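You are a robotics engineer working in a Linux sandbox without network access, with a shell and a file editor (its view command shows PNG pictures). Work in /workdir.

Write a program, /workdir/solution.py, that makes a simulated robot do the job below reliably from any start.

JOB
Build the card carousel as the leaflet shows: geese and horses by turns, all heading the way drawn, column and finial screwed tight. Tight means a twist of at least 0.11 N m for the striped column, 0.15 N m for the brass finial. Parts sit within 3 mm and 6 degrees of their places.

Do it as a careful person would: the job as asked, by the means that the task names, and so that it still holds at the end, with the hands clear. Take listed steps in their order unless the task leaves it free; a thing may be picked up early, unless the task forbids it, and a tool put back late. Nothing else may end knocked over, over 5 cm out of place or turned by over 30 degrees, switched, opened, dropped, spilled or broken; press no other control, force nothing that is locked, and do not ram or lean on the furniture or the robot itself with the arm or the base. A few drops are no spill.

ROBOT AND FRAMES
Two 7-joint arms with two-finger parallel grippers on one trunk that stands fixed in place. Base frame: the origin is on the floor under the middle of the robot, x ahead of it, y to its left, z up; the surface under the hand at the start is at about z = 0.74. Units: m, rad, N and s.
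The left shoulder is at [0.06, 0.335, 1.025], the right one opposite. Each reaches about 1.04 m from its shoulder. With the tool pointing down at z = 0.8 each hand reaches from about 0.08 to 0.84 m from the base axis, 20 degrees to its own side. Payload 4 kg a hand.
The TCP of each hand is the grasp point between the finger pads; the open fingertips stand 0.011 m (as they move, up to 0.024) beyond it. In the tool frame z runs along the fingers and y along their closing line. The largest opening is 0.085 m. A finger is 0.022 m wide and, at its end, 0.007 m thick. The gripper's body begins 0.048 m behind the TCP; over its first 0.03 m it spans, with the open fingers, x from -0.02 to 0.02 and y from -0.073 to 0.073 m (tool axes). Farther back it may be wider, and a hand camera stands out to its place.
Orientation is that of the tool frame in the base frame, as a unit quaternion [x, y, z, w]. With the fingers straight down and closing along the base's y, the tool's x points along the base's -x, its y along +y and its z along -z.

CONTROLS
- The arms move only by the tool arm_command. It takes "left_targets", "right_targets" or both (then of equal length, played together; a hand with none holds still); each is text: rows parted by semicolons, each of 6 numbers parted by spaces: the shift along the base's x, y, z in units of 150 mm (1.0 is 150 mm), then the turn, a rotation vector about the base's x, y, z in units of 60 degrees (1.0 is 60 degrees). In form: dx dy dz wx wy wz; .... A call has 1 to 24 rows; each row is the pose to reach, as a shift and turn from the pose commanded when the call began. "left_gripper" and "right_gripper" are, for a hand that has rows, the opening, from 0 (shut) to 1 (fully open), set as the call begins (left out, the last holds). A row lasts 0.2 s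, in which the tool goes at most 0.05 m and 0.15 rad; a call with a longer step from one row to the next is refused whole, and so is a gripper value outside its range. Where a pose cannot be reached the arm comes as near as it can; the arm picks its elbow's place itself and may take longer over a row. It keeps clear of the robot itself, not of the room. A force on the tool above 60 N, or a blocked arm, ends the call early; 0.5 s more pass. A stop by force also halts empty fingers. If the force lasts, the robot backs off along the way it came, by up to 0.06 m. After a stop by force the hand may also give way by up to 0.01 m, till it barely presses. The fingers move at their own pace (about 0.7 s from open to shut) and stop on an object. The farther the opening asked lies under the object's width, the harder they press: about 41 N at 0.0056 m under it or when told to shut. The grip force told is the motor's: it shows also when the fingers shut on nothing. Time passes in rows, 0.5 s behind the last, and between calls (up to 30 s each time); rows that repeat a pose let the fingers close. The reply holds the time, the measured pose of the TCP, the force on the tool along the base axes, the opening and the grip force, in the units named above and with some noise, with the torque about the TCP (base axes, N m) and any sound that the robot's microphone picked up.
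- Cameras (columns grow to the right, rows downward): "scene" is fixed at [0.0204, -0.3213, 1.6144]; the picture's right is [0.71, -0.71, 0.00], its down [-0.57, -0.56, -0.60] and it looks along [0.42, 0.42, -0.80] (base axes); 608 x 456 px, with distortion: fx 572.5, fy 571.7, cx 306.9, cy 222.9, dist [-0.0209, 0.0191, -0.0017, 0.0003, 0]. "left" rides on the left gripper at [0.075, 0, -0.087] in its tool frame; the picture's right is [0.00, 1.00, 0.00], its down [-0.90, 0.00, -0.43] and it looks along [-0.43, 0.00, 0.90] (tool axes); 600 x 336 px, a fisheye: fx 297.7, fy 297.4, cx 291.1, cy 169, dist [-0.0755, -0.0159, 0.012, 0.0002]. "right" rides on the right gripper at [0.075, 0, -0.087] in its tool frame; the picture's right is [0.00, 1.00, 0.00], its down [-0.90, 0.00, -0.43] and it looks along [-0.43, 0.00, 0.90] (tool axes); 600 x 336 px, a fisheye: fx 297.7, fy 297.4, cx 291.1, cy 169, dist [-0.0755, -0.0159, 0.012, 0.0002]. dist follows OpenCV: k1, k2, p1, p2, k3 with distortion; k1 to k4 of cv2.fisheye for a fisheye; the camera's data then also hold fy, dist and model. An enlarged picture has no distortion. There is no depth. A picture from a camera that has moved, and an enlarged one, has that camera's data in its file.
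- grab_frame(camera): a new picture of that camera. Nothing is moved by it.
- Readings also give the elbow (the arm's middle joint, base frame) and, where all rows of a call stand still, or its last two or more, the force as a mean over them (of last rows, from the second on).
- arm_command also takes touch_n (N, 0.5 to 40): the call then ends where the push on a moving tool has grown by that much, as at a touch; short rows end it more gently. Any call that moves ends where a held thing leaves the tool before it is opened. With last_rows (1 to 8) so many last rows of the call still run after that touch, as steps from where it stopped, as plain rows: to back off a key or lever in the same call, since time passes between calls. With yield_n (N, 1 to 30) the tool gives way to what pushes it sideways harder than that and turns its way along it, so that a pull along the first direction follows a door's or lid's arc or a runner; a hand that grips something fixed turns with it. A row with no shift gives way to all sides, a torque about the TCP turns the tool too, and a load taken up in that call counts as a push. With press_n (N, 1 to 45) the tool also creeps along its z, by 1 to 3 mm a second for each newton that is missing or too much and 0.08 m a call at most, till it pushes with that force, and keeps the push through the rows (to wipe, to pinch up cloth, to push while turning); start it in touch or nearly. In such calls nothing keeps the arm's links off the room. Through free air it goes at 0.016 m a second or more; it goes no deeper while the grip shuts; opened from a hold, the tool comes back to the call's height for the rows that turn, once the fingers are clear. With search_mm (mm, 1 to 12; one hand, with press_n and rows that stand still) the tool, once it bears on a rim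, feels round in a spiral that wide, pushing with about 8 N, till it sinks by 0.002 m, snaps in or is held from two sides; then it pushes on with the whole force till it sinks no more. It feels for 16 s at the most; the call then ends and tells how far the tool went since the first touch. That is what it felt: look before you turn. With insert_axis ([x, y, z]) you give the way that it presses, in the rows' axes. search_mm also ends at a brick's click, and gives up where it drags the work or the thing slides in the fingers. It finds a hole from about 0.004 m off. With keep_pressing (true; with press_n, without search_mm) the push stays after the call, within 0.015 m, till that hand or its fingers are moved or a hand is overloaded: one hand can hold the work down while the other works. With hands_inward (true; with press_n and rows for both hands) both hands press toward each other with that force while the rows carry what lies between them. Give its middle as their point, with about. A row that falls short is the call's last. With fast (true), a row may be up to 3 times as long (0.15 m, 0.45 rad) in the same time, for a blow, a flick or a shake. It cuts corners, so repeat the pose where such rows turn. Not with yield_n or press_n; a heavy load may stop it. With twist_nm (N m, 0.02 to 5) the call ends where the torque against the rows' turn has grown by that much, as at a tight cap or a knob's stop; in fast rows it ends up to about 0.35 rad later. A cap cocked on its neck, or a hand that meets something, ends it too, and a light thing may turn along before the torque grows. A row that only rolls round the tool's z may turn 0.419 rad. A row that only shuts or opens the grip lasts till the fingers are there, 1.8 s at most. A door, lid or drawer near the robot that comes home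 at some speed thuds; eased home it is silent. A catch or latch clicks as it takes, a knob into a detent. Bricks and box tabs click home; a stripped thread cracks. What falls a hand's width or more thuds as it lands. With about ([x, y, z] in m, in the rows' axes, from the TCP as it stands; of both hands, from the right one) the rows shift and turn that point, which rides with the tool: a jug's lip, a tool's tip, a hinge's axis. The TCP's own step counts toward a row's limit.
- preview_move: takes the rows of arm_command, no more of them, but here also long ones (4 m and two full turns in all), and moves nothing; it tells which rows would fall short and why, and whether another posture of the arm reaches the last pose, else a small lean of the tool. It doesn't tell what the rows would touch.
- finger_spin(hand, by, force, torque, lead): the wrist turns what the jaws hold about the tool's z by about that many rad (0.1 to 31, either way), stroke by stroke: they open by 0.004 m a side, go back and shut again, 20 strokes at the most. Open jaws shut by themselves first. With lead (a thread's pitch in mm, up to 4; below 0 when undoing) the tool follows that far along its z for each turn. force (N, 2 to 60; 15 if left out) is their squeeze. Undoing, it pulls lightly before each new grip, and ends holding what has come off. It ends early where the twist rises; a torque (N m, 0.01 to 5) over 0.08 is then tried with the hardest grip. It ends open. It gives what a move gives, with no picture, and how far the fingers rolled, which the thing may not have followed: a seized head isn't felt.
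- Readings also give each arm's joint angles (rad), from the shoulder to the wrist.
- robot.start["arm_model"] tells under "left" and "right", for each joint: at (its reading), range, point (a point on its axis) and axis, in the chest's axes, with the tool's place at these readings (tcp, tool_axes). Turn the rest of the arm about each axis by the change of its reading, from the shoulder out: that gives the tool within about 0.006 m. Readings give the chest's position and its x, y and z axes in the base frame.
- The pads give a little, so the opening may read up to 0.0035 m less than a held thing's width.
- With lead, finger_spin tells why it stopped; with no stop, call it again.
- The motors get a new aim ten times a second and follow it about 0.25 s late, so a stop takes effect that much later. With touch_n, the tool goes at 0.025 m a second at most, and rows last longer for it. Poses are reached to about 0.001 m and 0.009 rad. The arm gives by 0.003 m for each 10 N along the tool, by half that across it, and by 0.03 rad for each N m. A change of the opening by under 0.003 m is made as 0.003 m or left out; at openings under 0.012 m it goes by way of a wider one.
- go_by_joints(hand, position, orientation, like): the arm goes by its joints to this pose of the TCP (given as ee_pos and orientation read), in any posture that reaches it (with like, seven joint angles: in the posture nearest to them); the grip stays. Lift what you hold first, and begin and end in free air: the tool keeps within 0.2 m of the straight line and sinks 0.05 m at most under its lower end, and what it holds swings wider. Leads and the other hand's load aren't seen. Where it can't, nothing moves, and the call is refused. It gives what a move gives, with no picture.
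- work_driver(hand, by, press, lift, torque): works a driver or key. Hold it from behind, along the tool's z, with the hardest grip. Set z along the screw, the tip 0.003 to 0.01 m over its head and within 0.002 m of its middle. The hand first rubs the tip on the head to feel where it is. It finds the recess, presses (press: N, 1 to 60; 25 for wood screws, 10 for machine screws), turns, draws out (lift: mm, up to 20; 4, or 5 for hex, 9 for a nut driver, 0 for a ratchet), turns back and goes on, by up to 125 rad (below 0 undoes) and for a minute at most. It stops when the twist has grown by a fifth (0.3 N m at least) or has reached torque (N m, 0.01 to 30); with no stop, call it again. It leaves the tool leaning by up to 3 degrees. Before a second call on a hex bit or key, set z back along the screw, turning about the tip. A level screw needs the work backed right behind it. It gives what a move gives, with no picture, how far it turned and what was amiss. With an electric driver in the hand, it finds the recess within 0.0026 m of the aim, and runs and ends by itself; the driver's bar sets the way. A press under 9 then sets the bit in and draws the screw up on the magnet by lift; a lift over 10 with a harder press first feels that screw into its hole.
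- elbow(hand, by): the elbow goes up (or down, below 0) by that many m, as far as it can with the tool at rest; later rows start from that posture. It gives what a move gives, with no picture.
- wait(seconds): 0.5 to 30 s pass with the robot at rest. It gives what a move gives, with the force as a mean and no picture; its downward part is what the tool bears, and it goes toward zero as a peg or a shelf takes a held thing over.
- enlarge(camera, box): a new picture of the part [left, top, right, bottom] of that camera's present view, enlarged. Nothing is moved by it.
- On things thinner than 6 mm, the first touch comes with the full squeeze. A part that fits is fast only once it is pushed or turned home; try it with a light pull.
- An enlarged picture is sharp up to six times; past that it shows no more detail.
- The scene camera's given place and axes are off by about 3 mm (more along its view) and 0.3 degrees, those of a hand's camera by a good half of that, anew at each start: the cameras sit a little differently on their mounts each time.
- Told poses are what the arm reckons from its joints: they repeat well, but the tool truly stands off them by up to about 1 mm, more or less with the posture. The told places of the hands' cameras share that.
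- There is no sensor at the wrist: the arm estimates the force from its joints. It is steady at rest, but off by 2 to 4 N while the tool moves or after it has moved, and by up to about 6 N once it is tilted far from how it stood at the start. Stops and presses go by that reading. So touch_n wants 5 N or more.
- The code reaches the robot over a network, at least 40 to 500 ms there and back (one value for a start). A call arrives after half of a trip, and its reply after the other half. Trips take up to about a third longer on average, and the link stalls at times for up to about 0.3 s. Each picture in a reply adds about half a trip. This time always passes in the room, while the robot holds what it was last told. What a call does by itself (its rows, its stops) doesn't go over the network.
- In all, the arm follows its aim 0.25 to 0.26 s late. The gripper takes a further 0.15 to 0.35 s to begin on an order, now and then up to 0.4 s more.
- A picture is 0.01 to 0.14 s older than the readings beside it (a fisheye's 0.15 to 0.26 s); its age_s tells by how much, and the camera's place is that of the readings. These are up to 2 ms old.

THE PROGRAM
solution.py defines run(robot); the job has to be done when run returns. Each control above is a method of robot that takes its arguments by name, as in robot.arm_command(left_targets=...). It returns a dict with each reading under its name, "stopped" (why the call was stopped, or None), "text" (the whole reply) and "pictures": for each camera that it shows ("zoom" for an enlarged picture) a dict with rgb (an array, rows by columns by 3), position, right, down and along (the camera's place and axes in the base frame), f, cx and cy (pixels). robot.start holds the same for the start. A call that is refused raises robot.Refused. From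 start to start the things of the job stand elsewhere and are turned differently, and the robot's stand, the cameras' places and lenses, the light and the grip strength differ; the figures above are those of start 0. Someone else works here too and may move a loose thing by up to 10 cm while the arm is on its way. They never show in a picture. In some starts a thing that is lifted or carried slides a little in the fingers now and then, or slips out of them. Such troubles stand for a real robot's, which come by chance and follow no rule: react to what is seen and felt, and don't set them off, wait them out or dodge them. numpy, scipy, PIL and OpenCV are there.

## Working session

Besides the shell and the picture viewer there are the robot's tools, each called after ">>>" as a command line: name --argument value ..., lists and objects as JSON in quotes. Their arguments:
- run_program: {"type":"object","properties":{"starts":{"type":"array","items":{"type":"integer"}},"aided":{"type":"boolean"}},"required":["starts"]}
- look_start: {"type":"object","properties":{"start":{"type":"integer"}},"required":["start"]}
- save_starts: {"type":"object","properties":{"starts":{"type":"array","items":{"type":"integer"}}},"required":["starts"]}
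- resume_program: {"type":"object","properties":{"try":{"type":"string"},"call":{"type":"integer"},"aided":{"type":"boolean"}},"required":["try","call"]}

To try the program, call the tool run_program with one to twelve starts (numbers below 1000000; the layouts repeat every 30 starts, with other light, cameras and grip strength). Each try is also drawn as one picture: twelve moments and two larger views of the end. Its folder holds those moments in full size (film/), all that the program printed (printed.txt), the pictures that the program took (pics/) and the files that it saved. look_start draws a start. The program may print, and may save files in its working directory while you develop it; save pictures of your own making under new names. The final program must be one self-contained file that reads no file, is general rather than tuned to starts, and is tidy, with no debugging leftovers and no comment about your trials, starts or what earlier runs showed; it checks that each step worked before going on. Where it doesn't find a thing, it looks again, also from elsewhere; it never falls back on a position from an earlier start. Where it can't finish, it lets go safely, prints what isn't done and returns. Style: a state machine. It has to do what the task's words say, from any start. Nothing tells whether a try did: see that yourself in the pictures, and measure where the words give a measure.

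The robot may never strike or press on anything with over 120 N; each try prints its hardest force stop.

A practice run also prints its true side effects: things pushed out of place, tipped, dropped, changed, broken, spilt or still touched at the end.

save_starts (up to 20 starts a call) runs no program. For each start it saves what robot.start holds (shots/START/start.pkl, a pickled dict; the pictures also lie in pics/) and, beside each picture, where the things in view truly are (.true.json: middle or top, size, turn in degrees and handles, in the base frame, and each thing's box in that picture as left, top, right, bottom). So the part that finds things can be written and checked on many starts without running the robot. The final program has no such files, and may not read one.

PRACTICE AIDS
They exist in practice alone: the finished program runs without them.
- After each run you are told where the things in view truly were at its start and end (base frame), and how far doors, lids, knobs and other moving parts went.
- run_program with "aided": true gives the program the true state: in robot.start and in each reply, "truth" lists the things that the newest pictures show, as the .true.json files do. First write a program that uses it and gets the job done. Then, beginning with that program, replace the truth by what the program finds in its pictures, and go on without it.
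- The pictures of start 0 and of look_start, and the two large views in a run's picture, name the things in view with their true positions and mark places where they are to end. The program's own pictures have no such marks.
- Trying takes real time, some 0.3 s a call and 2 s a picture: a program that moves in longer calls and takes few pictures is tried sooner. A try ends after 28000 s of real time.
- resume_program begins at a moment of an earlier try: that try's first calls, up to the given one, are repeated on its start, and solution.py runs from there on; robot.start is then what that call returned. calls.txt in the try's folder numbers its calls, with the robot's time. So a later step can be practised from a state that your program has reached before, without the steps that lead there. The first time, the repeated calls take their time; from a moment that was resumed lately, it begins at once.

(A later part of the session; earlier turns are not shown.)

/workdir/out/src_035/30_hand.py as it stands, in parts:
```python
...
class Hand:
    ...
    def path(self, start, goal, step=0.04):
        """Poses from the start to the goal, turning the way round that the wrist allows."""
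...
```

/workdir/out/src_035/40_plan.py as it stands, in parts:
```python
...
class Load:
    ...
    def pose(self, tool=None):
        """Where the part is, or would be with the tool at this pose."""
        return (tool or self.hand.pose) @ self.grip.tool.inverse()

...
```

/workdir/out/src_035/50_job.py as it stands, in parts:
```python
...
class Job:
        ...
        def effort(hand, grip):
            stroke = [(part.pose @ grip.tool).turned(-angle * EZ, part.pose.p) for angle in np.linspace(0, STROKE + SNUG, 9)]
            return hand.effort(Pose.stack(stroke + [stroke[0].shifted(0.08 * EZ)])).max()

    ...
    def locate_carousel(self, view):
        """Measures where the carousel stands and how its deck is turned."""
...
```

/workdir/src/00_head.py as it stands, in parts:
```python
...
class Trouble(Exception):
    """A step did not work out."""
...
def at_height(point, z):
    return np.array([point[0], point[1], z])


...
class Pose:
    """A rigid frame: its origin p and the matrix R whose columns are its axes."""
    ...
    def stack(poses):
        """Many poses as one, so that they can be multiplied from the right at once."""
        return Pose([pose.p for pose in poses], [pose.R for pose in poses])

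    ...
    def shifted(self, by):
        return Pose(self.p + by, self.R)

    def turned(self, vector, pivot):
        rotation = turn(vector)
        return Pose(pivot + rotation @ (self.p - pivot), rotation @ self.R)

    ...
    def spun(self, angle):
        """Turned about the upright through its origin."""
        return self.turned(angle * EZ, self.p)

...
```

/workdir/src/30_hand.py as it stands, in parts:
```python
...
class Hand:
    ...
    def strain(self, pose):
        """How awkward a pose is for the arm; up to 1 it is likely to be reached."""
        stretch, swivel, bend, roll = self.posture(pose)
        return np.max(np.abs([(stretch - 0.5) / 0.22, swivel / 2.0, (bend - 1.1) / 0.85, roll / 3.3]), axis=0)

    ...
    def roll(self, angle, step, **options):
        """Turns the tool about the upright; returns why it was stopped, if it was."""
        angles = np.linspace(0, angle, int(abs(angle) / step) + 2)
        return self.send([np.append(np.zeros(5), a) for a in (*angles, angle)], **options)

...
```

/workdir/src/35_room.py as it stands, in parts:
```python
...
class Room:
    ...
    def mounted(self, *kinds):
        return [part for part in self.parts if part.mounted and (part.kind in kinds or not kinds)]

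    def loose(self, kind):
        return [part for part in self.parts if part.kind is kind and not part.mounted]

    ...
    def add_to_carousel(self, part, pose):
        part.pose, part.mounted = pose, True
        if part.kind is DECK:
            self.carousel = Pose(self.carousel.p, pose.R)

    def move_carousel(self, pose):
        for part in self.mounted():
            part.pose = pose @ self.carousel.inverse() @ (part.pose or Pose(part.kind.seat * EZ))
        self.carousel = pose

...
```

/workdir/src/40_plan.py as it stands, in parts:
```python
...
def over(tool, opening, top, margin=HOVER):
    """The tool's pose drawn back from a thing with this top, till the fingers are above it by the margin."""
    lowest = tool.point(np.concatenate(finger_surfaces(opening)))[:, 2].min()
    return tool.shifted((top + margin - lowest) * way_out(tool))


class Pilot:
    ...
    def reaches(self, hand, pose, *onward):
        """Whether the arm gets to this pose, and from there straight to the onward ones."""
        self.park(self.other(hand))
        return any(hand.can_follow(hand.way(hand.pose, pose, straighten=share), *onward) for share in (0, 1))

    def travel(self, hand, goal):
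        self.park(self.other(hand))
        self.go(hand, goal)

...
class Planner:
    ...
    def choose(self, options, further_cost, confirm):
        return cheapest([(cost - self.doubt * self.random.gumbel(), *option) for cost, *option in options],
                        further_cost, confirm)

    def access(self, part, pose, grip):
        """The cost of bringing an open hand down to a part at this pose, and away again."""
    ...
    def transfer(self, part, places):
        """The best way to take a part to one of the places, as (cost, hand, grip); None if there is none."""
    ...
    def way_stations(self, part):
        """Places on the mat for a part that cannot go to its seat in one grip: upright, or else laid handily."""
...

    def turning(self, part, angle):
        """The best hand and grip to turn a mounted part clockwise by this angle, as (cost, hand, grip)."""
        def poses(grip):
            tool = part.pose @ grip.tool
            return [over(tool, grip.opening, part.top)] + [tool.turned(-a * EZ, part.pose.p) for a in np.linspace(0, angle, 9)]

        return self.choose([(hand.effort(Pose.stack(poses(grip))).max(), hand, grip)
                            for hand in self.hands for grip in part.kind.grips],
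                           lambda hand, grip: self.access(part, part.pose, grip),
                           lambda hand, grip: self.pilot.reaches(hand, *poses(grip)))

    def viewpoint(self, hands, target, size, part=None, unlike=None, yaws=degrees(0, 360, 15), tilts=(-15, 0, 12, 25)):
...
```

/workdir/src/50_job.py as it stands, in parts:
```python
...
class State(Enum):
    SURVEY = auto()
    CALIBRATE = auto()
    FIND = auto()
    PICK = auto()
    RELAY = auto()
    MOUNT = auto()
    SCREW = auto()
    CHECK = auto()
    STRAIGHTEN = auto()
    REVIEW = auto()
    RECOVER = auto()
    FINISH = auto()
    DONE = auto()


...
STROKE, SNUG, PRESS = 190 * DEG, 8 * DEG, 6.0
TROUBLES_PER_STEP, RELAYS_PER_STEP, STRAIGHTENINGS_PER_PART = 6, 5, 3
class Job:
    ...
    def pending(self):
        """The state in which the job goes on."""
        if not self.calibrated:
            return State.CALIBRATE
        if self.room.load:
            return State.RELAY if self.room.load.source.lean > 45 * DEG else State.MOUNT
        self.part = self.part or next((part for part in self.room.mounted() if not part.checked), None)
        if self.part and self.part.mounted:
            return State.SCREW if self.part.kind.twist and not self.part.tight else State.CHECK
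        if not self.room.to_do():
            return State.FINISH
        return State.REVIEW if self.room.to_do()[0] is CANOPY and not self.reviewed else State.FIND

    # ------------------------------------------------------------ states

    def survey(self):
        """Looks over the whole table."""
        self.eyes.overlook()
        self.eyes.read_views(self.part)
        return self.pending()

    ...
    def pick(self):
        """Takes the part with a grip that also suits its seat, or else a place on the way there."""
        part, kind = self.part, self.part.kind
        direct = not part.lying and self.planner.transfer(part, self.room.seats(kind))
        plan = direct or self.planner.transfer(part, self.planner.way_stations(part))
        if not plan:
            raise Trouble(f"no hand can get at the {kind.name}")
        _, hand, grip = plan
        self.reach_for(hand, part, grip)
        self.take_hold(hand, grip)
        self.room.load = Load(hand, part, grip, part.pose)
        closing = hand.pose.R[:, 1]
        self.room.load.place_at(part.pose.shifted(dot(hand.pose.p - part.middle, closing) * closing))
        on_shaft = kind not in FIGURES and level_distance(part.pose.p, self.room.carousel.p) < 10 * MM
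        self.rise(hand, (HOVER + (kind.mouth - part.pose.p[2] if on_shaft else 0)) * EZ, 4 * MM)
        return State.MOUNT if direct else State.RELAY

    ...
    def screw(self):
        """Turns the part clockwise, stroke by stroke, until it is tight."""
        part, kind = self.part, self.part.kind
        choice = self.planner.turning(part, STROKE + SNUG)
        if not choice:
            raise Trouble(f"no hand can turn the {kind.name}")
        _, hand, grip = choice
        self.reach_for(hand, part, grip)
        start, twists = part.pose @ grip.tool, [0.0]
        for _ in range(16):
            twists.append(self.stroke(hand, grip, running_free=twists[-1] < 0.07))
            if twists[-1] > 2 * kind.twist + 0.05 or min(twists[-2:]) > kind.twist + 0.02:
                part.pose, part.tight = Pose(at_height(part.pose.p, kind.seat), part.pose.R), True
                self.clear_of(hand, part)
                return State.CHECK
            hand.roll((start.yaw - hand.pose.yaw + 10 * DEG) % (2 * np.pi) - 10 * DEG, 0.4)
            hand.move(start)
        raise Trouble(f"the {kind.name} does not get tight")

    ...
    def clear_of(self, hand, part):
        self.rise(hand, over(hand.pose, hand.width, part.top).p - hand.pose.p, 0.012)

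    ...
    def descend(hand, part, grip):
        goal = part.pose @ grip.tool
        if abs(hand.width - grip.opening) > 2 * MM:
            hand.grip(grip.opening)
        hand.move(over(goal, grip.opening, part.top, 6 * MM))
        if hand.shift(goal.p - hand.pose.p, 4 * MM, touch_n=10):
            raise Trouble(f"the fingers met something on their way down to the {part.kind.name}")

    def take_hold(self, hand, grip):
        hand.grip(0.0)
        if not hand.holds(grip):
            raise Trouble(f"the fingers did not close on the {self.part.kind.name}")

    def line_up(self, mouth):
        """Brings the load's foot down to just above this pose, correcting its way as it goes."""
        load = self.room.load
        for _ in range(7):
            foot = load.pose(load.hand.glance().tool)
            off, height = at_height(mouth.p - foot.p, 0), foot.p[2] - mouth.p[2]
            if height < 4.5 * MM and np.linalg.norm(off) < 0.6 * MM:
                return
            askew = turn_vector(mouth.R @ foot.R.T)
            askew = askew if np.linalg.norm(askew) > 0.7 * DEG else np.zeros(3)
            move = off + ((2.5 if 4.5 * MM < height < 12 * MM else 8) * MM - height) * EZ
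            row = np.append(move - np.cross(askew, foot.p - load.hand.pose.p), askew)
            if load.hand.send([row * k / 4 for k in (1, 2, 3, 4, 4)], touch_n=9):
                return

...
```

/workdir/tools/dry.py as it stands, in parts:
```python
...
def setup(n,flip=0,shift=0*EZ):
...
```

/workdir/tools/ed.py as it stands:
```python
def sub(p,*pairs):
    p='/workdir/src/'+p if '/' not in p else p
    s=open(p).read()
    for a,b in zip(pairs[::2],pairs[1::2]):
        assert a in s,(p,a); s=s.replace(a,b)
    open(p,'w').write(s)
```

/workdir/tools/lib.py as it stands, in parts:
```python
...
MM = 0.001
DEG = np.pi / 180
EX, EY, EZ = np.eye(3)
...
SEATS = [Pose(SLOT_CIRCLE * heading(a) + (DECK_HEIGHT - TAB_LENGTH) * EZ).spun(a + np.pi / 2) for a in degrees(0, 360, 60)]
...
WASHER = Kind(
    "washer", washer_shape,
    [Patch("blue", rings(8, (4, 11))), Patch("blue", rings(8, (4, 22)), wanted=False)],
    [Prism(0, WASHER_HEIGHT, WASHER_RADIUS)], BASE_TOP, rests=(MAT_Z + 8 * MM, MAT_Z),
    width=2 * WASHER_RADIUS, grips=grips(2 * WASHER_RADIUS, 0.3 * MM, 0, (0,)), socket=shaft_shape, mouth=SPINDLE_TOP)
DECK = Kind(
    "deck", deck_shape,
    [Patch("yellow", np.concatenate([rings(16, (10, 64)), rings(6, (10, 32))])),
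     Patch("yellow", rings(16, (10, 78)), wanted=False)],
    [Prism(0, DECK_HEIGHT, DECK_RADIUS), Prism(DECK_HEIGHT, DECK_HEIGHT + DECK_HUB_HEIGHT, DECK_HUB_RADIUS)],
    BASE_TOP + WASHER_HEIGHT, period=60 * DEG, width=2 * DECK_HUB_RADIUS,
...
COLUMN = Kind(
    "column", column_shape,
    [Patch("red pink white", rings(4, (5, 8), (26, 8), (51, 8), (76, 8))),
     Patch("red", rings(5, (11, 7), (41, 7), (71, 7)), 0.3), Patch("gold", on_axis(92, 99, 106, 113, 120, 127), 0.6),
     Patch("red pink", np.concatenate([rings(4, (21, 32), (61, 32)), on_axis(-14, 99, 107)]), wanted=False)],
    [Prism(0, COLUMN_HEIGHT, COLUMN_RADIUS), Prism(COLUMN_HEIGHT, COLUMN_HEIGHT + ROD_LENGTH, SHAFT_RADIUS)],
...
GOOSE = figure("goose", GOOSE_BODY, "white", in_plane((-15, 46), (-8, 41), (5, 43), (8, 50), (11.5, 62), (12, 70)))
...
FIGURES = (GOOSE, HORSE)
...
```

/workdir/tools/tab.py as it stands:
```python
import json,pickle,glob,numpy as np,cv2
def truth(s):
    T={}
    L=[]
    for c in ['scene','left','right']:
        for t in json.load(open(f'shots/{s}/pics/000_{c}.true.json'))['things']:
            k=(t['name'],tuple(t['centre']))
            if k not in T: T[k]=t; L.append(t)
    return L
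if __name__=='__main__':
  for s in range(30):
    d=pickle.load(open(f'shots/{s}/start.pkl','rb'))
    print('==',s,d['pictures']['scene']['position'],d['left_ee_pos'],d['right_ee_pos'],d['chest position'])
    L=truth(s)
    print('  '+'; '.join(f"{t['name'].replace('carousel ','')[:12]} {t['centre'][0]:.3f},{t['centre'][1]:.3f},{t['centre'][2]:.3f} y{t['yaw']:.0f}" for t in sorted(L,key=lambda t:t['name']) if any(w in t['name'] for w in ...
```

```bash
        rv(s,*a); log('   mat',s.room.mat.p*1000,round(s.room.mat.yaw/DEG),'leaflet',s.room.leaflet.p*1000,round(s.room.leaflet.yaw/DEG),'; '.join('%s %s'%(p.kind.name,(p.middle*1000).round() if p.pose else None) for p in s.room.parts if not p.mounted or p.kind is BASE))
    Eyes.read_views=read_views
    tr=Planner.transfer
    def transfer(s,part,places):
        r=tr(s,part,places)
        if r: t=part.pose@r[2].tool; log('   plan %.2f w%.0f o%.0f'%(r[0],r[2].width*1000,r[2].opening*1000),r[1].side,'z',t.R[:,2].round(2).tolist(),'x',t.R[:,0].round(2).tolist())
        return r
    Planner.transfer=transfer
install()
def make(robot,state=None):
    G.update(n=0,calls=0,previews=0,truth={},t0=time.time())
    if state:
        job=load(state,robot); job.link.readings=robot.start; G['calls']=int(state[-8:-4])
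    else: job=Job(robot)
    G['job']=job
    if 't' not in robot.start or 'left_ee_pos' not in robot.start: job.link.call('wait',seconds=0.5)
    return job
def run(robot,state=None): make(robot,state).run()
E
cat > tools/dry.py <<'E'
# planner feasibility on the true layouts (previews stubbed)
import sys,time,pickle; sys.path.insert(0,'/workdir/tools')
from lib import *
from tab import truth
import glob
def leaflets():
    L={}
    for s in range(30):
        for t in truth(s):
            if 'leaflet' in t['name']: L[s]=t
    for f in glob.glob('runs/01[56]_*/survey.pkl'):
        for o in pickle.load(open(f,'rb')):
            for t in o['truth']:
                if 'leaflet' in t['name']: L[int(f[-13:-11])%30]=t
    return L
import os
if not os.path.exists('out/leaflets.pkl'): pickle.dump(leaflets(),open('out/leaflets.pkl','wb'))
LF=pickle.load(open('out/leaflets.pkl','rb'))
class Robot:
    def __init__(s,n): s.start=pickle.load(open(f'shots/{n}/start.pkl','rb'))
def put(h,pose):
    r=h.link.readings; r[h.side+'_ee_pos']=pose.p; r[h.side+'_orientation']=Rotation.from_matrix(pose.R).as_quat()
    q=list(r[h.side+'_joint angles']); q[6]=h.sense*h.posture(pose)[3]; r[h.side+'_joint angles']=q
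WORST=[0]
def follow(h,way,step=0):
    WORST[0]=max(WORST[0],h.strain(way).max()); put(h,way[-1])
Hand.can_follow=lambda *a: True
Hand.follow=follow
def setup(n,flip=0,shift=0*EZ):
    job=Job(Robot(n)); room=job.room; T=truth(n); g=lambda w:[t for t in T if t['name'].split()[-1]==w]
    b=g('base')[0]; yaw=(b['yaw']+90)*DEG
    room.mat=Pose(at_height(b['centre'],MAT_Z)-0.055*heading(yaw)).spun(yaw)
    l=LF.get(n,dict(centre=np.array(b['centre'])+[0.28,0,0],yaw=-90)); ly=(l['yaw']+90)*DEG
    room.leaflet=Pose(at_height(l['centre'],TABLE_Z)-0.0975*heading(ly)).spun(ly)
    room.move_carousel(Pose(at_height(b['centre'],0)+shift))
    for kind in dict.fromkeys(STEPS):
        for part,t in zip(room.loose(kind),g(kind.name)):
            part.pose=Pose(at_height(t['centre'],kind.rests[0])).spun(t['yaw']*DEG)
            if kind is FLAG: part.pose=part.pose@Pose(-0.0115*EX)
            if kind is COLUMN and t['tilt']>45: part.pose=Pose(t['centre']).spun(t['yaw']*DEG+flip*np.pi)@LAID@Pose(-kind.middle)
        if len(g(kind.name))<len(room.loose(kind)): print('missing',kind.name)
    room.holders=[Pose(at_height(p.pose.p,MAT_Z)) for p in room.parts if p.pose and p.kind in (WASHER,GOOSE,HORSE,FLAG)]
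    for h in job.hands: put(h,h.rest)
    return job
class V: pass
def views(job,part,size):
    a=job.planner.viewpoint(job.hands,part.middle,size,part)
    if not a: return ' NOVIEW'
    job.pilot.travel(a[1],a[2]); v=V(); v.eye=(a[2]@CAMERA).p
    b=job.planner.viewpoint([a[1]],part.middle,size,part,v)
    if not b: return ' NOVIEW2'
    job.pilot.travel(b[1],b[2]); ang=np.arccos(unit(v.eye-part.middle)@unit((b[2]@CAMERA).p-part.middle))/DEG
    return ' ang%.0f'%ang if ang<30 else ''
def one(n,rng,shift=0*EZ,kinds=STEPS):
    job=setup(n%30,n//30,shift); room,pl=job.room,job.planner; out='%2d'%n; t0=time.process_time()
    for kind in kinds:
        c=[p for p in room.loose(kind) if p.pose]; WORST[0]=0
        if not c: continue
        part=min(c,key=lambda p:level_distance(p.pose.p,room.carousel.p)); out+=' |'+kind.name[:3]
        try:
          for k in range(4):
            out+=views(job,part,kind.size)
            direct=not part.lying and pl.transfer(part,room.seats(kind))
            places=room.seats(kind) if direct else pl.way_stations(part)
            plan=direct or pl.transfer(part,places)
            if not plan: out+=' NOPLAN'; break
            c,h,grip=plan; job.pilot.travel(h,over(part.pose@grip.tool,grip.opening,part.top)); put(h,(part.pose@grip.tool).shifted(HOVER*EZ)); job.link.readings[h.side+'_width']=grip.width
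            place=pl.place(h,part,grip,places)[1]; out+=' %s%.1f'%(h.side[0]+'R'*(kind is COLUMN and grip.width<.01)+'N'*(grip.opening-grip.width<.007),c)
            room.load=Load(h,part,grip,None)
            if direct:
                s=pl.sighting((place@grip.tool).R,at_height(room.carousel.p,kind.mouth))
                if not s: out+=' NOSIGHT'
                else: job.pilot.travel(h,s[1])
                job.pilot.travel(h,(place@grip.tool).shifted((kind.mouth-kind.seat+HOVER)*EZ))
                if kind is FLAG and abs(wrap(place.yaw-room.mat.yaw+np.pi/2))>.01: out+=' off%.0f'%(wrap(place.yaw-room.mat.yaw+np.pi/2)/DEG)
            else: out+='^' if place.lean<1 else '_'; job.pilot.travel(h,(place@grip.tool).shifted(HOVER*EZ))
            part.pose=place; room.load=None; job.link.readings[h.side+'_width']=grip.opening; put(h,over(place@grip.tool,grip.opening,part.top))
            if direct:
                room.add_to_carousel(part,place)
                if kind.twist and not pl.turning(part,STROKE+SNUG): out+=' NOTURN'
                out+=views(job,part,kind.size); break
        except Trouble as t: out+=' !'+str(t); room.load=None
        if WORST[0]>1.02: out+=' HIGH%.2f'%WORST[0]
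        if kind is DECK: room.carousel=room.carousel.spun(rng.uniform(0,1.05))
    print(out,'%.0fs'%(time.process_time()-t0),flush=True)
if __name__=='__main__':
  rng=np.random.default_rng(0)
  for n in map(int,sys.argv[1:]) if sys.argv[1:] else range(60): one(n,rng)
E
bash tools/build.sh; export OMP_NUM_THREADS=1; (python3 tools/dry.py 0 3 7 11 15 45 > out/d1.txt 2>&1 &) ; python3 tools/dry.py 13 14 18 33 41 38; sleep 5; cat out/d1.txt
```

```text
13 |was r0.5 |dec r0.3 |col r0.1 |goo r0.4 |goo r0.4 |goo r1.2 |hor r0.5 |hor r0.6 |hor l1.4 HIGH1.13 |can r0.3 |fin l0.5 |fla r0.5 4s
14 |was l0.5 |dec l0.4 |col l0.4 |goo r0.4 |goo r0.6 |goo r1.8 |hor r1.6 |hor r0.4 |hor r0.5 |can l0.3 |fin r0.8 |fla r0.3 5s
18 |was r0.8 |dec r0.7 |col l0.4^ l0.2 |goo r0.6 |goo r0.4 |goo l0.6 |hor l0.5 |hor r0.6 |hor r0.6 |can l0.1 |fin l0.2 |fla l0.5 5s
33 |was r0.3 |dec r0.6 |col rR1.2^ l0.1 |goo r0.4 |goo r0.5 |goo r1.1 |hor r0.5 |hor l0.6 |hor l0.6 |can l0.1 |fin l0.6 |fla l0.5 5s
41 |was r0.3 |dec r0.3 |col l3.5_ l0.6^ r0.2 |goo r0.3 |goo r0.4 |goo r1.1 |hor r0.6 |hor r0.5 |hor l1.0 |can l0.3 |fin l0.4 |fla l0.6 6s
38 |was r0.3 |dec r0.3 |col l1.8^ l0.2 HIGH1.04 |goo r0.3 |goo r0.4 |goo r2.5 |hor r0.6 |hor r0.3 |hor l1.7 |can l0.3 |fin l0.4 |fla r0.3 5s
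 0 |was r0.4 |dec r0.6 |col lR2.0^ l0.1 |goo r0.4 |goo l0.5 |goo r0.9 |hor r0.9 |hor l0.6 |hor r0.7 |can l0.1 |fin l0.0 |fla l0.6 7s
 3 |was r0.3 |dec r0.6 |col r4.1_ l0.9^ l0.0 |goo r0.4 |goo l0.4 |goo r0.4 |hor r0.5 |hor r0.3 |hor l0.7 |can l0.1 |fin l0.6 |fla l0.5 6s
 7 |was r0.3 |dec r0.1 |col r2.8^ r0.1 |goo r0.4 |goo r0.4 |goo r1.0 |hor r0.4 |hor r0.6 |hor r2.4 |can r0.4 |fin r0.5 |fla r0.2 5s
11 |was r0.3 |dec r0.3 |col r0.7^ r0.1 |goo r0.3 |goo r0.5 |goo r0.6 |hor r0.5 |hor l0.6 |hor r0.8 |can l0.3 |fin l0.4 |fla l0.6 4s
15 |was r0.3 |dec r0.3 |col r0.9^ r0.1 |goo r0.4 |goo r0.5 |goo l1.4 |hor r0.4 |hor r0.3 |hor r1.2 |can l0.2 |fin r0.3 |fla r0.5 5s
45 |was r0.3 |dec r0.3 |col l3.5_ l0.3^ l0.1 |goo r0.3 |goo r0.4 |goo l1.4 |hor r0.5 |hor r0.3 |hor l1.1 |can l0.3 |fin r0.3 |fla r0.5 6s
```

```bash
cd /workdir; export OMP_NUM_THREADS=1; (python3 tools/dry.py $(seq 0 29) > out/d1.txt 2>&1 &) ; python3 tools/dry.py $(seq 30 59) > out/d2.txt; sleep 8; cat out/d1.txt out/d2.txt | sed 's/|was //; s/|dec //; s/|goo //g; s/|hor //g; s/|can //; s/|fin //; s/|fla //'
```

```text
 0 r0.4 r0.6 |col lR2.0^ l0.1 r0.4 l0.5 r0.9 r0.9 l0.6 r0.7 l0.1 l0.0 l0.6 7s
 1 r0.5 l0.4 |col r0.9^ l0.2 r0.4 r0.4 r0.8 r1.3 r0.6 r0.9 l0.2 l0.2 r0.4 4s
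 2 r0.4 r0.1 |col l3.5_ l0.4^ r0.1 r0.3 r0.4 r0.9 r0.4 l0.7 r0.8 r0.3 l1.2 r0.5 7s
 3 r0.3 r0.6 |col r4.1_ l0.9^ l0.0 r0.4 r0.5 r1.1 r0.5 l0.6 l0.6 l0.1 l0.6 l0.5 6s
 4 l0.5 r0.2 |col l3.3^ r0.2 r0.3 r0.4 r0.8 r0.4 l0.7 r0.8 r0.2 r0.9 r0.5 6s
 5 r0.3 r0.3 |col r0.3^ r0.1 r0.3 r0.4 r0.9 r0.7 r0.5 l0.7 l0.2 r0.5 l0.6 5s
 6 r0.3 r0.3 |col lN2.1^ r0.1 r0.4 r0.4 l1.5 r0.5 r0.3 l0.8 l0.3 r0.5 l0.7 6s
 7 r0.3 r0.1 |col r2.8^ r0.1 r0.3 r0.5 r0.8 r0.7 r0.6 r2.4 r0.4 r0.5 r0.2 6s
 8 r0.3 r0.3 |col rN1.9^ r0.1 r0.3 r0.5 r0.6 r0.5 l0.6 r1.0 l0.3 l0.4 r0.3 5s
 9 r0.3 r0.4 |col lN4.2^ l0.1 r0.4 l0.4 r0.4 r0.4 r0.3 l0.8 l0.1 l0.4 l0.6 6s
10 r0.3 r0.3 |col l2.3^ r0.2 r0.4 r0.4 r2.4 r0.5 r0.4 r1.6 l0.4 r0.6 r0.3 6s
11 r0.3 r0.3 |col r0.7^ r0.1 r0.3 r0.5 r0.7 r0.5 l0.6 r0.8 l0.3 l0.4 l0.6 4s
12 r0.4 l0.5 |col l1.1^ l0.1 r0.4 r0.4 r1.1 l1.8 r0.5 r0.6 l0.2 l0.2 r0.4 4s
13 r0.5 r0.3 |col r0.1 r0.3 r0.5 r0.7 r0.3 l0.7 r1.1 r0.2 l0.5 r0.5 3s
14 l0.5 l0.4 |col l0.4 r0.5 r0.5 r0.8 r1.0 r0.7 NOPLAN l0.3 r0.8 r0.3 4s
15 r0.3 r0.3 |col r0.9^ r0.1 r0.3 r0.3 l1.6 r1.0 r0.3 l0.8 l0.3 r0.3 r0.5 5s
16 r0.3 r0.3 |col r1.0^ r0.1 r0.3 r0.5 r0.6 r0.5 l0.6 l0.8 l0.3 l0.2 r0.5 4s
17 l0.6 r0.4 |col r0.7^ r0.0 r0.4 r0.4 r1.6 r0.5 r0.3 l1.0 l0.3 l0.4 r0.7 4s
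18 r0.8 r0.7 |col l0.4^ l0.2 r0.6 l0.5 r0.9 r0.9 r0.3 l0.7 l0.1 l0.2 l0.5 5s
19 r0.3 r0.3 |col r1.1 r0.4 r0.7 r2.4 r0.7 r0.4 r1.3 l0.5 r0.4 r0.2 4s
20 r0.3 l0.5 |col lN2.1^ l0.1 r0.5 r0.4 l0.8 r0.6 r0.4 l0.8 HIGH1.05 l0.1 l0.2 l0.5 5s
21 r0.3 r0.3 |col r0.3^ r0.1 r0.4 r0.4 r2.6 r0.4 r0.3 r1.2 l0.3 r0.5 l0.6 5s
22 r0.4 r0.5 |col l1.1^ l0.1 r0.6 l0.5 r0.6 r0.6 r0.4 l0.9 l0.1 l0.2 l0.5 5s
23 r0.3 r0.2 |col r3.5_ l0.6^ l0.1 r0.3 r0.4 l1.4 r0.5 r0.3 l1.1 l0.3 l0.3 r0.5 7s
24 r0.3 r0.3 |col r1.0^ r0.2 r0.3 r0.5 r0.6 r0.5 l0.6 l0.9 l0.3 l0.3 r0.5 5s
25 r0.3 r0.3 |col r0.8 r0.3 r0.5 r1.2 r1.3 r0.4 r2.3 l0.5 r0.5 r0.1 5s
26 r0.4 r0.4 |col l2.4^ r0.7 r0.3 r0.6 r1.8 r2.3 r0.6 r2.5 l0.6 r0.7 r0.3 5s
27 r0.3 r0.4 |col l0.4^ l0.1 r0.4 r0.4 r0.8 r1.0 l0.4 r0.6 l0.2 l0.2 l0.5 4s
28 r0.3 l0.4 |col rR1.2^ r0.2 r0.4 r0.5 r2.4 r0.7 r0.4 l1.4 l0.2 l0.3 r0.3 5s
29 l0.6 r0.2 |col r0.1 r0.4 r0.5 l1.6 r0.5 r0.6 l0.8 l0.3 l0.5 l0.8 5s
30 r0.4 r0.6 |col l0.6^ l0.1 r0.4 l0.5 r0.9 r0.9 l0.6 r0.7 l0.1 l0.0 l0.6 5s
31 r0.5 l0.4 |col lR1.4^ l0.1 r0.4 r0.4 r0.8 r1.3 r0.6 r0.9 l0.2 l0.2 r0.4 4s
32 r0.4 r0.1 |col l0.4^ r0.1 r0.3 r0.4 r0.9 r0.4 l0.7 r0.8 r0.3 l1.2 r0.5 4s
33 r0.3 r0.6 |col rR1.2^ l0.1 r0.4 r0.5 r1.1 r0.5 l0.6 l0.6 l0.1 l0.6 l0.5 5s
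34 l0.5 r0.2 |col l0.6^ r0.1 r0.3 r0.4 r0.8 r0.4 l0.7 r0.8 r0.2 r0.9 r0.5 5s
35 r0.3 r0.3 |col rN2.8^ l0.2 r0.3 r0.4 r0.9 r0.7 r0.5 l0.7 l0.2 r0.5 l0.6 6s
36 r0.3 r0.3 |col r0.9^ r0.1 r0.4 r0.4 l1.5 r0.5 r0.3 l0.8 l0.3 r0.5 l0.7 5s
37 r0.3 r0.1 |col r0.2^ r0.1 r0.3 r0.5 r0.8 r0.7 r0.6 r2.4 r0.4 r0.5 r0.2 5s
38 r0.3 r0.3 |col l1.8^ l0.2 HIGH1.04 r0.3 r0.5 r0.6 r0.5 l0.6 r1.0 l0.3 l0.4 r0.3 5s
39 r0.3 r0.4 |col r0.6^ l0.1 r0.4 l0.4 r0.4 r0.4 r0.3 l0.8 l0.1 l0.4 l0.6 4s
40 r0.3 r0.3 |col l0.4^ r0.4 r0.4 r0.4 r2.4 r0.5 r0.4 r1.6 l0.4 r0.6 r0.3 4s
41 r0.3 r0.3 |col l3.5_ l0.6^ r0.2 r0.3 r0.5 r0.7 r0.5 l0.6 r0.8 l0.3 l0.4 l0.6 6s
42 r0.4 l0.5 |col l2.8^ l0.1 r0.4 r0.4 r1.1 l1.8 r0.5 r0.6 l0.2 l0.2 r0.4 5s
43 r0.5 r0.3 |col r0.1 r0.3 r0.5 r0.7 r0.3 l0.7 r1.1 r0.2 l0.5 r0.5 3s
44 l0.5 l0.4 |col l0.4 r0.5 r0.5 r0.8 r1.0 r0.7 NOPLAN l0.3 r0.8 r0.3 4s
45 r0.3 r0.3 |col l3.5_ l0.3^ l0.1 r0.3 r0.3 l1.6 r1.0 r0.3 l0.8 l0.3 r0.3 r0.5 6s
46 r0.3 r0.3 |col l0.9^ l0.1 r0.3 r0.5 r0.6 r0.5 l0.6 l0.8 l0.3 l0.2 r0.5 4s
47 l0.6 r0.4 |col r3.4_ r0.4^ r0.0 r0.4 r0.4 r1.6 r0.5 r0.3 l1.0 l0.3 l0.4 r0.7 6s
48 r0.8 r0.7 |col l0.4^ l0.2 r0.6 l0.5 r0.9 r0.9 r0.3 l0.7 l0.1 l0.2 l0.5 5s
49 r0.3 r0.3 |col r1.1 r0.4 r0.7 r2.4 r0.7 r0.4 r1.3 l0.5 r0.4 r0.2 4s
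50 r0.3 l0.5 |col l0.3^ l0.1 r0.5 r0.4 l0.8 r0.6 r0.4 l0.8 HIGH1.05 l0.1 l0.2 l0.5 4s
51 r0.3 r0.3 |col lN3.8^ r0.1 r0.4 r0.4 r2.6 r0.4 r0.3 r1.2 l0.3 r0.5 l0.6 5s
52 r0.4 r0.5 |col l1.2^ l0.1 r0.6 l0.5 r0.6 r0.6 r0.4 l0.9 l0.1 l0.2 l0.5 5s
53 r0.3 r0.2 |col r0.3^ l0.2 r0.3 r0.4 l1.4 r0.5 r0.3 l1.1 l0.3 l0.3 r0.5 5s
54 r0.3 r0.3 |col lN3.6^ r0.1 r0.3 r0.5 r0.6 r0.5 l0.6 l0.9 l0.3 l0.3 r0.5 6s
55 r0.3 r0.3 |col r0.8 r0.3 r0.5 r1.2 r1.3 r0.4 r2.3 l0.5 r0.5 r0.1 5s
56 r0.4 r0.4 |col r0.3^ r0.4 r0.3 r0.6 r1.8 r2.3 r0.6 r2.5 l0.6 r0.7 r0.3 4s
57 r0.3 r0.4 |col r3.4_ l0.6^ l0.1 r0.4 r0.4 r0.8 r1.0 l0.4 r0.6 l0.2 l0.2 l0.5 6s
58 r0.3 l0.4 |col lN4.4_ l0.3^ l0.1 r0.4 r0.5 r2.4 r0.7 r0.4 l1.4 l0.2 l0.3 r0.3 5s
59 l0.6 r0.2 |col r0.1 r0.4 r0.5 l1.6 r0.5 r0.6 l0.8 l0.3 l0.5 l0.8 5s
```

```bash
cd /workdir; cat > /tmp/t1.py <<'E'
import sys; sys.path.insert(0,'tools')
from dry import *
np.set_printoptions(precision=2,suppress=True,linewidth=200)
for n in (14,26,10,0,18):
  job=setup(n); room=job.room; print(n,room.carousel.p)
  for k in (WASHER,DECK,COLUMN): room.add_to_carousel(room.loose(k)[0],Pose(at_height(room.carousel.p,k.seat)))
  for h in job.hands:
    row=[]
    for a in range(0,360,20):
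        seat=Pose(room.carousel.p).spun(a*DEG).shifted(DECK.seat*EZ)@SEATS[0]
        part=room.loose(GOOSE)[0]
        best=min((float(max(h.strain(seat@g.tool),h.strain((seat@g.tool).shifted(.1*EZ))))+(9 if job.planner.access(part,seat,g)==np.inf else 0),i) for i,g in enumerate(GOOSE.grips))
        row.append('%.2f'%best[0])
    print(' ',h.side[0],' '.join(row))
E
python3 /tmp/t1.py
```

```text
14 [0.59 0.02 0.  ]
  l 0.60 0.54 0.75 0.91 0.80 0.63 0.44 0.46 0.44 0.45 0.65 0.81 0.90 0.73 0.54 0.62 0.90 0.88
  r 0.65 0.93 1.02 0.75 0.54 0.68 0.88 0.84 0.67 0.47 0.48 0.58 0.44 0.58 0.78 0.94 0.76 0.57
26 [ 0.62 -0.08  0.  ]
  l 0.86 0.62 0.78 0.93 0.73 0.55 0.59 0.87 0.69 0.51 0.67 0.85 0.85 0.65 0.76 1.04 1.32 1.15
  r 0.70 0.97 0.82 0.54 0.56 0.78 0.94 0.76 0.56 0.42 0.53 0.39 0.47 0.68 0.86 0.86 0.66 0.52
10 [ 0.56 -0.08  0.  ]
  l 0.61 0.60 0.82 0.91 0.73 0.50 0.43 0.70 0.45 0.50 0.72 0.90 0.83 0.62 0.60 0.88 1.14 0.90
  r 0.44 0.71 0.63 0.45 0.57 0.75 0.93 0.86 0.63 0.44 0.34 0.36 0.47 0.70 0.90 0.89 0.70 0.50
0 [0.46 0.06 0.  ]
  l 0.44 0.64 0.86 0.85 0.76 0.62 0.43 0.29 0.32 0.52 0.69 0.81 0.86 0.78 0.51 0.40 0.39 0.36
  r 0.49 0.45 0.71 0.59 0.46 0.59 0.78 0.95 0.85 0.61 0.43 0.33 0.37 0.48 0.73 0.92 0.88 0.69
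18 [0.43 0.07 0.  ]
  l 0.44 0.65 0.78 0.76 0.69 0.56 0.39 0.28 0.30 0.48 0.63 0.73 0.78 0.75 0.52 0.41 0.33 0.36
  r 0.49 0.43 0.64 0.58 0.44 0.56 0.77 0.94 0.89 0.66 0.44 0.34 0.36 0.46 0.71 0.92 0.92 0.71
```

```bash
cd /workdir; python3 - <<'E'
import sys; sys.path.insert(0,'tools')
from ed import sub
sub('40_plan.py','''    def turning(self, part, angle):
        """The best hand and grip to turn a mounted part clockwise by this angle, as (cost, hand, grip)."""
        def poses(grip):
            tool = part.pose @ grip.tool
            return [over(tool, grip.opening, part.top)] + [tool.turned(-a * EZ, part.pose.p) for a in np.linspace(0, angle, 9)]

        return self.choose([(hand.effort(Pose.stack(poses(grip))).max(), hand, grip)
                            for hand in self.hands for grip in part.kind.grips],
                           lambda hand, grip: self.access(part, part.pose, grip),
                           lambda hand, grip: self.pilot.reaches(hand, *poses(grip)))
''','''    def turning(self, parts, angle):
        """The best way to turn one of these mounted parts about the carousel's axis, as (cost, hand, part, grip)."""
        def poses(part, grip):
            tool = part.pose @ grip.tool
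            arc = [tool.turned(a * EZ, self.room.carousel.p) for a in np.linspace(0, angle, 9)]
            return [over(tool, grip.opening, part.top)] + arc

        return self.choose([(grip.dislike + hand.effort(Pose.stack(poses(part, grip))).max(), hand, part, grip)
                            for hand in self.hands for part in parts for grip in part.kind.grips],
                           lambda hand, part, grip: self.access(part, part.pose, grip),
                           lambda hand, part, grip: self.pilot.reaches(hand, *poses(part, grip)))
''')
sub('50_job.py','''    STRAIGHTEN = auto()
''','''    STRAIGHTEN = auto()
    TURN_DECK = auto()
''',
'''        choice = self.planner.turning(part, STROKE + SNUG)
        if not choice:
            raise Trouble(f"no hand can turn the {kind.name}")
        _, hand, grip = choice''','''        choice = self.planner.turning([part], -STROKE - SNUG)
        if not choice:
            raise Trouble(f"no hand can turn the {kind.name}")
        _, hand, _, grip = choice''',
'''        part = self.part
        self.straightenings[part] += 1
        plan = self.planner.transfer(part, [(0.0, part.pose)])
        if plan:
            _, hand, grip = plan
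            grip = replace(grip, opening=grip.opening + 7 * MM)
            self.pilot.travel(hand, over(part.pose @ grip.tool, grip.opening, part.top))
            self.eyes.locate_carousel(hand)
            self.descend(hand, part, grip)
            self.take_hold(hand, grip)
            hand.grip(grip.opening)
            self.clear_of(hand, part)
        return State.CHECK
''','''        self.straightenings[self.part] += 1
        self.lead_round([self.part], 0.0)
        return State.CHECK

    def turn_deck(self):
        """Turns the deck by one of its figures, to bring the free seats within reach."""
        self.relays[self.step] += 1
        if self.relays[self.step] > RELAYS_PER_STEP or not self.lead_round(self.room.mounted(*FIGURES), 45 * DEG):
            raise Trouble(f"no seat for the {self.part.kind.name} is within reach")
        return State.FIND
''',
'''        plan = direct or self.planner.transfer(part, self.planner.way_stations(part))
        if not plan:
''','''        plan = direct or self.planner.transfer(part, self.planner.way_stations(part))
        if not plan and kind in FIGURES and self.planner.transfer(part, [(0.0, part.pose)]):
            return State.TURN_DECK
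        if not plan:
''',
'''    def line_up(self, mouth):''','''    def lead_round(self, figures, angle):
        """Pinches one of these figures upright and leads it round by the angle; returns whether one was in reach."""
        choice = self.planner.turning(figures, angle)
        if choice:
            _, hand, figure, grip = choice
            grip = replace(grip, opening=grip.opening + 7 * MM)
            self.pilot.travel(hand, over(figure.pose @ grip.tool, grip.opening, figure.top))
            self.eyes.locate_carousel(hand)
            self.descend(hand, figure, grip)
            self.take_hold(hand, grip)
            if angle:
                hand.roll(angle, 0.04, about=at_height(self.room.carousel.p - hand.pose.p, 0).tolist())
                self.room.move_carousel(self.room.carousel.spun(angle))
            hand.grip(grip.opening)
            self.clear_of(hand, figure)
        return bool(choice)

    def line_up(self, mouth):''')
sub('tools/dry.py' if 0 else '/workdir/tools/dry.py','pl.turning(part,STROKE+SNUG)','pl.turning([part],-STROKE-SNUG)')
E
cat tools/sol.sh; tools/sol.sh "" "sum(j.troubles.values())>3"; cat solution.py
```

```text
#!/bin/bash
# sol.sh [state.pkl] [stop expr] [statement on job j]  -> dev stub
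cd /workdir; bash tools/build.sh
S=${1:+\'/workdir/runs/$1\'}
cat > solution.py <<F
import sys; sys.path.insert(0,'/workdir/tools')
import devhook
from lib import *
def run(robot):
    devhook.G['stop']=lambda j: ${2:-sum(j.troubles.values())>0}
    j=devhook.make(robot,${S:-None})
    ${3:-pass}
    j.run()
F
import sys; sys.path.insert(0,'/workdir/tools')
import devhook
from lib import *
def run(robot):
    devhook.G['stop']=lambda j: sum(j.troubles.values())>3
    j=devhook.make(robot,None)
    pass
    j.run()
```

>>> run_program --starts '[45,43,48]' --aided true

```text
start 45: the program ran to its end; ended at 895 s after 1019 calls; force stops 0; side effects: none; picture: runs/037_start45/film.png
truly, at the start (base frame, m): carousel base middle [0.504, -0.024, 0.78], turned -88.0 degrees; plastic washer middle [0.335, 0.106, 0.759], turned -88.0 degrees; carousel deck middle [0.361, 0.227, 0.762], turned -88.0 degrees; carousel goose middle [0.484, -0.18, 0.801], turned -88.0 degrees; carousel horse middle [0.486, -0.255, 0.801], turned -88.0 degrees; carousel goose middle [0.569, -0.327, 0.801], turned -88.0 degrees; carousel horse middle [0.564, -0.177, 0.801], turned -88.0 degrees; carousel goose middle [0.566, -0.252, 0.801], turned -88.0 degrees; carousel horse middle [0.489, -0.33, 0.801], turned -88.0 degrees; striped canopy middle [0.523, 0.242, 0.773], turned -88.0 degrees; pennant flag middle [0.377, -0.281, 0.777], turned -88.0 degrees; striped column middle [0.708, -0.017, 0.755], turned 164.0 degrees; brass finial middle [0.443, -0.224, 0.762], turned -179.0 degrees; carousel project board middle [0.449, -0.026, 0.751], turned -88.0 degrees; carousel leaflet middle [0.819, -0.063, 0.873], turned -99.0 degrees
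truly, at the end (base frame, m): carousel base middle [0.511, 0.049, 0.78], turned -87.0 degrees; carousel deck middle [0.511, 0.049, 0.786], turned -165.0 degrees; carousel goose middle [0.474, 0.012, 0.824], turned -45.0 degrees; carousel horse middle [0.486, -0.255, 0.801], turned -88.0 degrees; carousel goose middle [0.498, 0.097, 0.824], turned -165.0 degrees; carousel horse middle [0.564, -0.178, 0.801], turned -88.0 degrees; carousel goose middle [0.566, -0.252, 0.801], turned -88.0 degrees; carousel horse middle [0.488, -0.33, 0.801], turned -88.0 degrees; striped canopy middle [0.523, 0.242, 0.773], turned -88.0 degrees; pennant flag middle [0.377, -0.281, 0.777], turned -88.0 degrees; striped column middle [0.511, 0.049, 0.865], turned 152.0 degrees; brass finial middle [0.443, -0.224, 0.762], turned -179.0 degrees; carousel project board middle [0.449, -0.026, 0.751], turned -88.0 degrees; carousel leaflet middle [0.819, -0.063, 0.873], turned -99.0 degrees
CALIBRATE: the base is not where it was seen
PICK: the goose is not where it was seen
PICK: the goose is not where it was seen
CHECK: no clear way for the right hand

start 43: the program ran to its end; ended at 899 s after 799 calls; force stops 0; side effects: cr horse2 is still touched; picture: runs/037_start43/film.png
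truly, at the start (base frame, m): carousel base middle [0.467, -0.12, 0.78], turned -90.0 degrees; plastic washer middle [0.302, 0.016, 0.759], turned -90.0 degrees; carousel deck middle [0.289, 0.139, 0.762], turned -161.0 degrees; carousel goose middle [0.441, -0.274, 0.801], turned -90.0 degrees; carousel horse middle [0.441, -0.35, 0.801], turned -90.0 degrees; carousel goose middle [0.521, -0.425, 0.801], turned -90.0 degrees; carousel horse middle [0.521, -0.275, 0.801], turned -90.0 degrees; carousel goose middle [0.521, -0.35, 0.801], turned -90.0 degrees; carousel horse middle [0.441, -0.425, 0.801], turned -90.0 degrees; striped canopy middle [0.495, 0.145, 0.773], turned -90.0 degrees; pennant flag middle [0.331, -0.372, 0.777], turned -90.0 degrees; striped column middle [0.507, 0.015, 0.814], turned -90.0 degrees; brass finial middle [0.325, -0.162, 0.762], turned 128.0 degrees; carousel project board middle [0.412, -0.119, 0.751], turned -90.0 degrees; carousel leaflet middle [0.757, -0.12, 0.873], turned -88.0 degrees
truly, at the end (base frame, m): carousel base middle [0.467, -0.119, 0.78], turned -92.0 degrees; carousel deck middle [0.468, -0.119, 0.786], turned 101.0 degrees; carousel goose middle [0.452, -0.088, 0.784], turned -36.0 degrees; carousel horse middle [0.441, -0.35, 0.801], turned -90.0 degrees; carousel goose middle [0.521, -0.425, 0.801], turned -90.0 degrees; carousel horse middle [0.521, -0.275, 0.801], turned -90.0 degrees; carousel goose middle [0.493, -0.219, 0.75], turned 88.0 degrees; carousel horse middle [0.415, -0.119, 0.856], turned -84.0 degrees; striped canopy middle [0.495, 0.145, 0.773], turned -90.0 degrees; pennant flag middle [0.331, -0.372, 0.777], turned -90.0 degrees; striped column middle [0.467, -0.119, 0.865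], turned -17.0 degrees; brass finial middle [0.325, -0.162, 0.762], turned 128.0 degrees; carousel project board middle [0.412, -0.119, 0.751], turned -90.0 degrees; carousel leaflet middle [0.757, -0.12, 0.873], turned -88.0 degrees
RELAY: the goose cannot be brought to its seat
MOUNT: the carousel is not where it was seen
CHECK: the goose does not sit in its place
MOUNT: the goose does not go into its seat

start 48: the program ran to its end; ended at 1240 s after 1129 calls; force stops 0; side effects: none; picture: runs/037_start48/film.png
truly, at the start (base frame, m): carousel base middle [0.431, 0.073, 0.78], turned -90.0 degrees; plastic washer middle [0.266, 0.208, 0.759], turned -90.0 degrees; carousel deck middle [0.304, 0.356, 0.762], turned -7.0 degrees; carousel goose middle [0.406, -0.082, 0.801], turned -90.0 degrees; carousel horse middle [0.406, -0.157, 0.801], turned -90.0 degrees; carousel goose middle [0.486, -0.232, 0.801], turned -90.0 degrees; carousel horse middle [0.486, -0.083, 0.801], turned -90.0 degrees; carousel goose middle [0.486, -0.157, 0.801], turned -90.0 degrees; carousel horse middle [0.406, -0.232, 0.801], turned -90.0 degrees; striped canopy middle [0.483, 0.335, 0.773], turned -90.0 degrees; pennant flag middle [0.296, -0.18, 0.777], turned -90.0 degrees; striped column middle [0.559, 0.222, 0.762], turned 97.0 degrees; brass finial middle [0.361, -0.041, 0.762], turned -140.0 degrees; carousel leaflet middle [0.701, 0.072, 0.873], turned -90.0 degrees; carousel project board middle [0.376, 0.073, 0.751], turned -90.0 degrees; scalloped mount middle [0.574, -0.515, 0.799], turned -90.0 degrees
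truly, at the end (base frame, m): carousel base middle [0.432, 0.072, 0.78], turned -93.0 degrees; carousel deck middle [0.432, 0.072, 0.786], turned -6.0 degrees; carousel goose middle [0.384, 0.051, 0.824], turned -66.0 degrees; carousel horse middle [0.461, -0.168, 0.761], turned -90.0 degrees; carousel goose middle [0.471, 0.043, 0.824], turned 54.0 degrees; carousel horse middle [0.39, 0.103, 0.824], turned -127.0 degrees; carousel goose middle [0.437, 0.124, 0.824], turned 174.0 degrees; carousel horse middle [0.406, -0.233, 0.801], turned -90.0 degrees; striped canopy middle [0.483, 0.335, 0.773], turned -90.0 degrees; pennant flag middle [0.296, -0.18, 0.777], turned -90.0 degrees; striped column middle [0.432, 0.072, 0.865], turned 109.0 degrees; brass finial middle [0.361, -0.041, 0.762], turned -140.0 degrees; carousel project board middle [0.376, 0.073, 0.751], turned -90.0 degrees; tree layer middle [0.526, -0.515, 0.799], turned -90.0 degrees; battery light bar middle [0.479, -0.515, 0.757], turned -90.0 degrees; scalloped mount middle [0.574, -0.515, 0.799], turned -90.0 degrees
MOUNT: no clear way for the right hand
RELAY: the goose cannot be brought to its seat
FIND: the horse is not in sight
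FIND: the horse is not in sight
```

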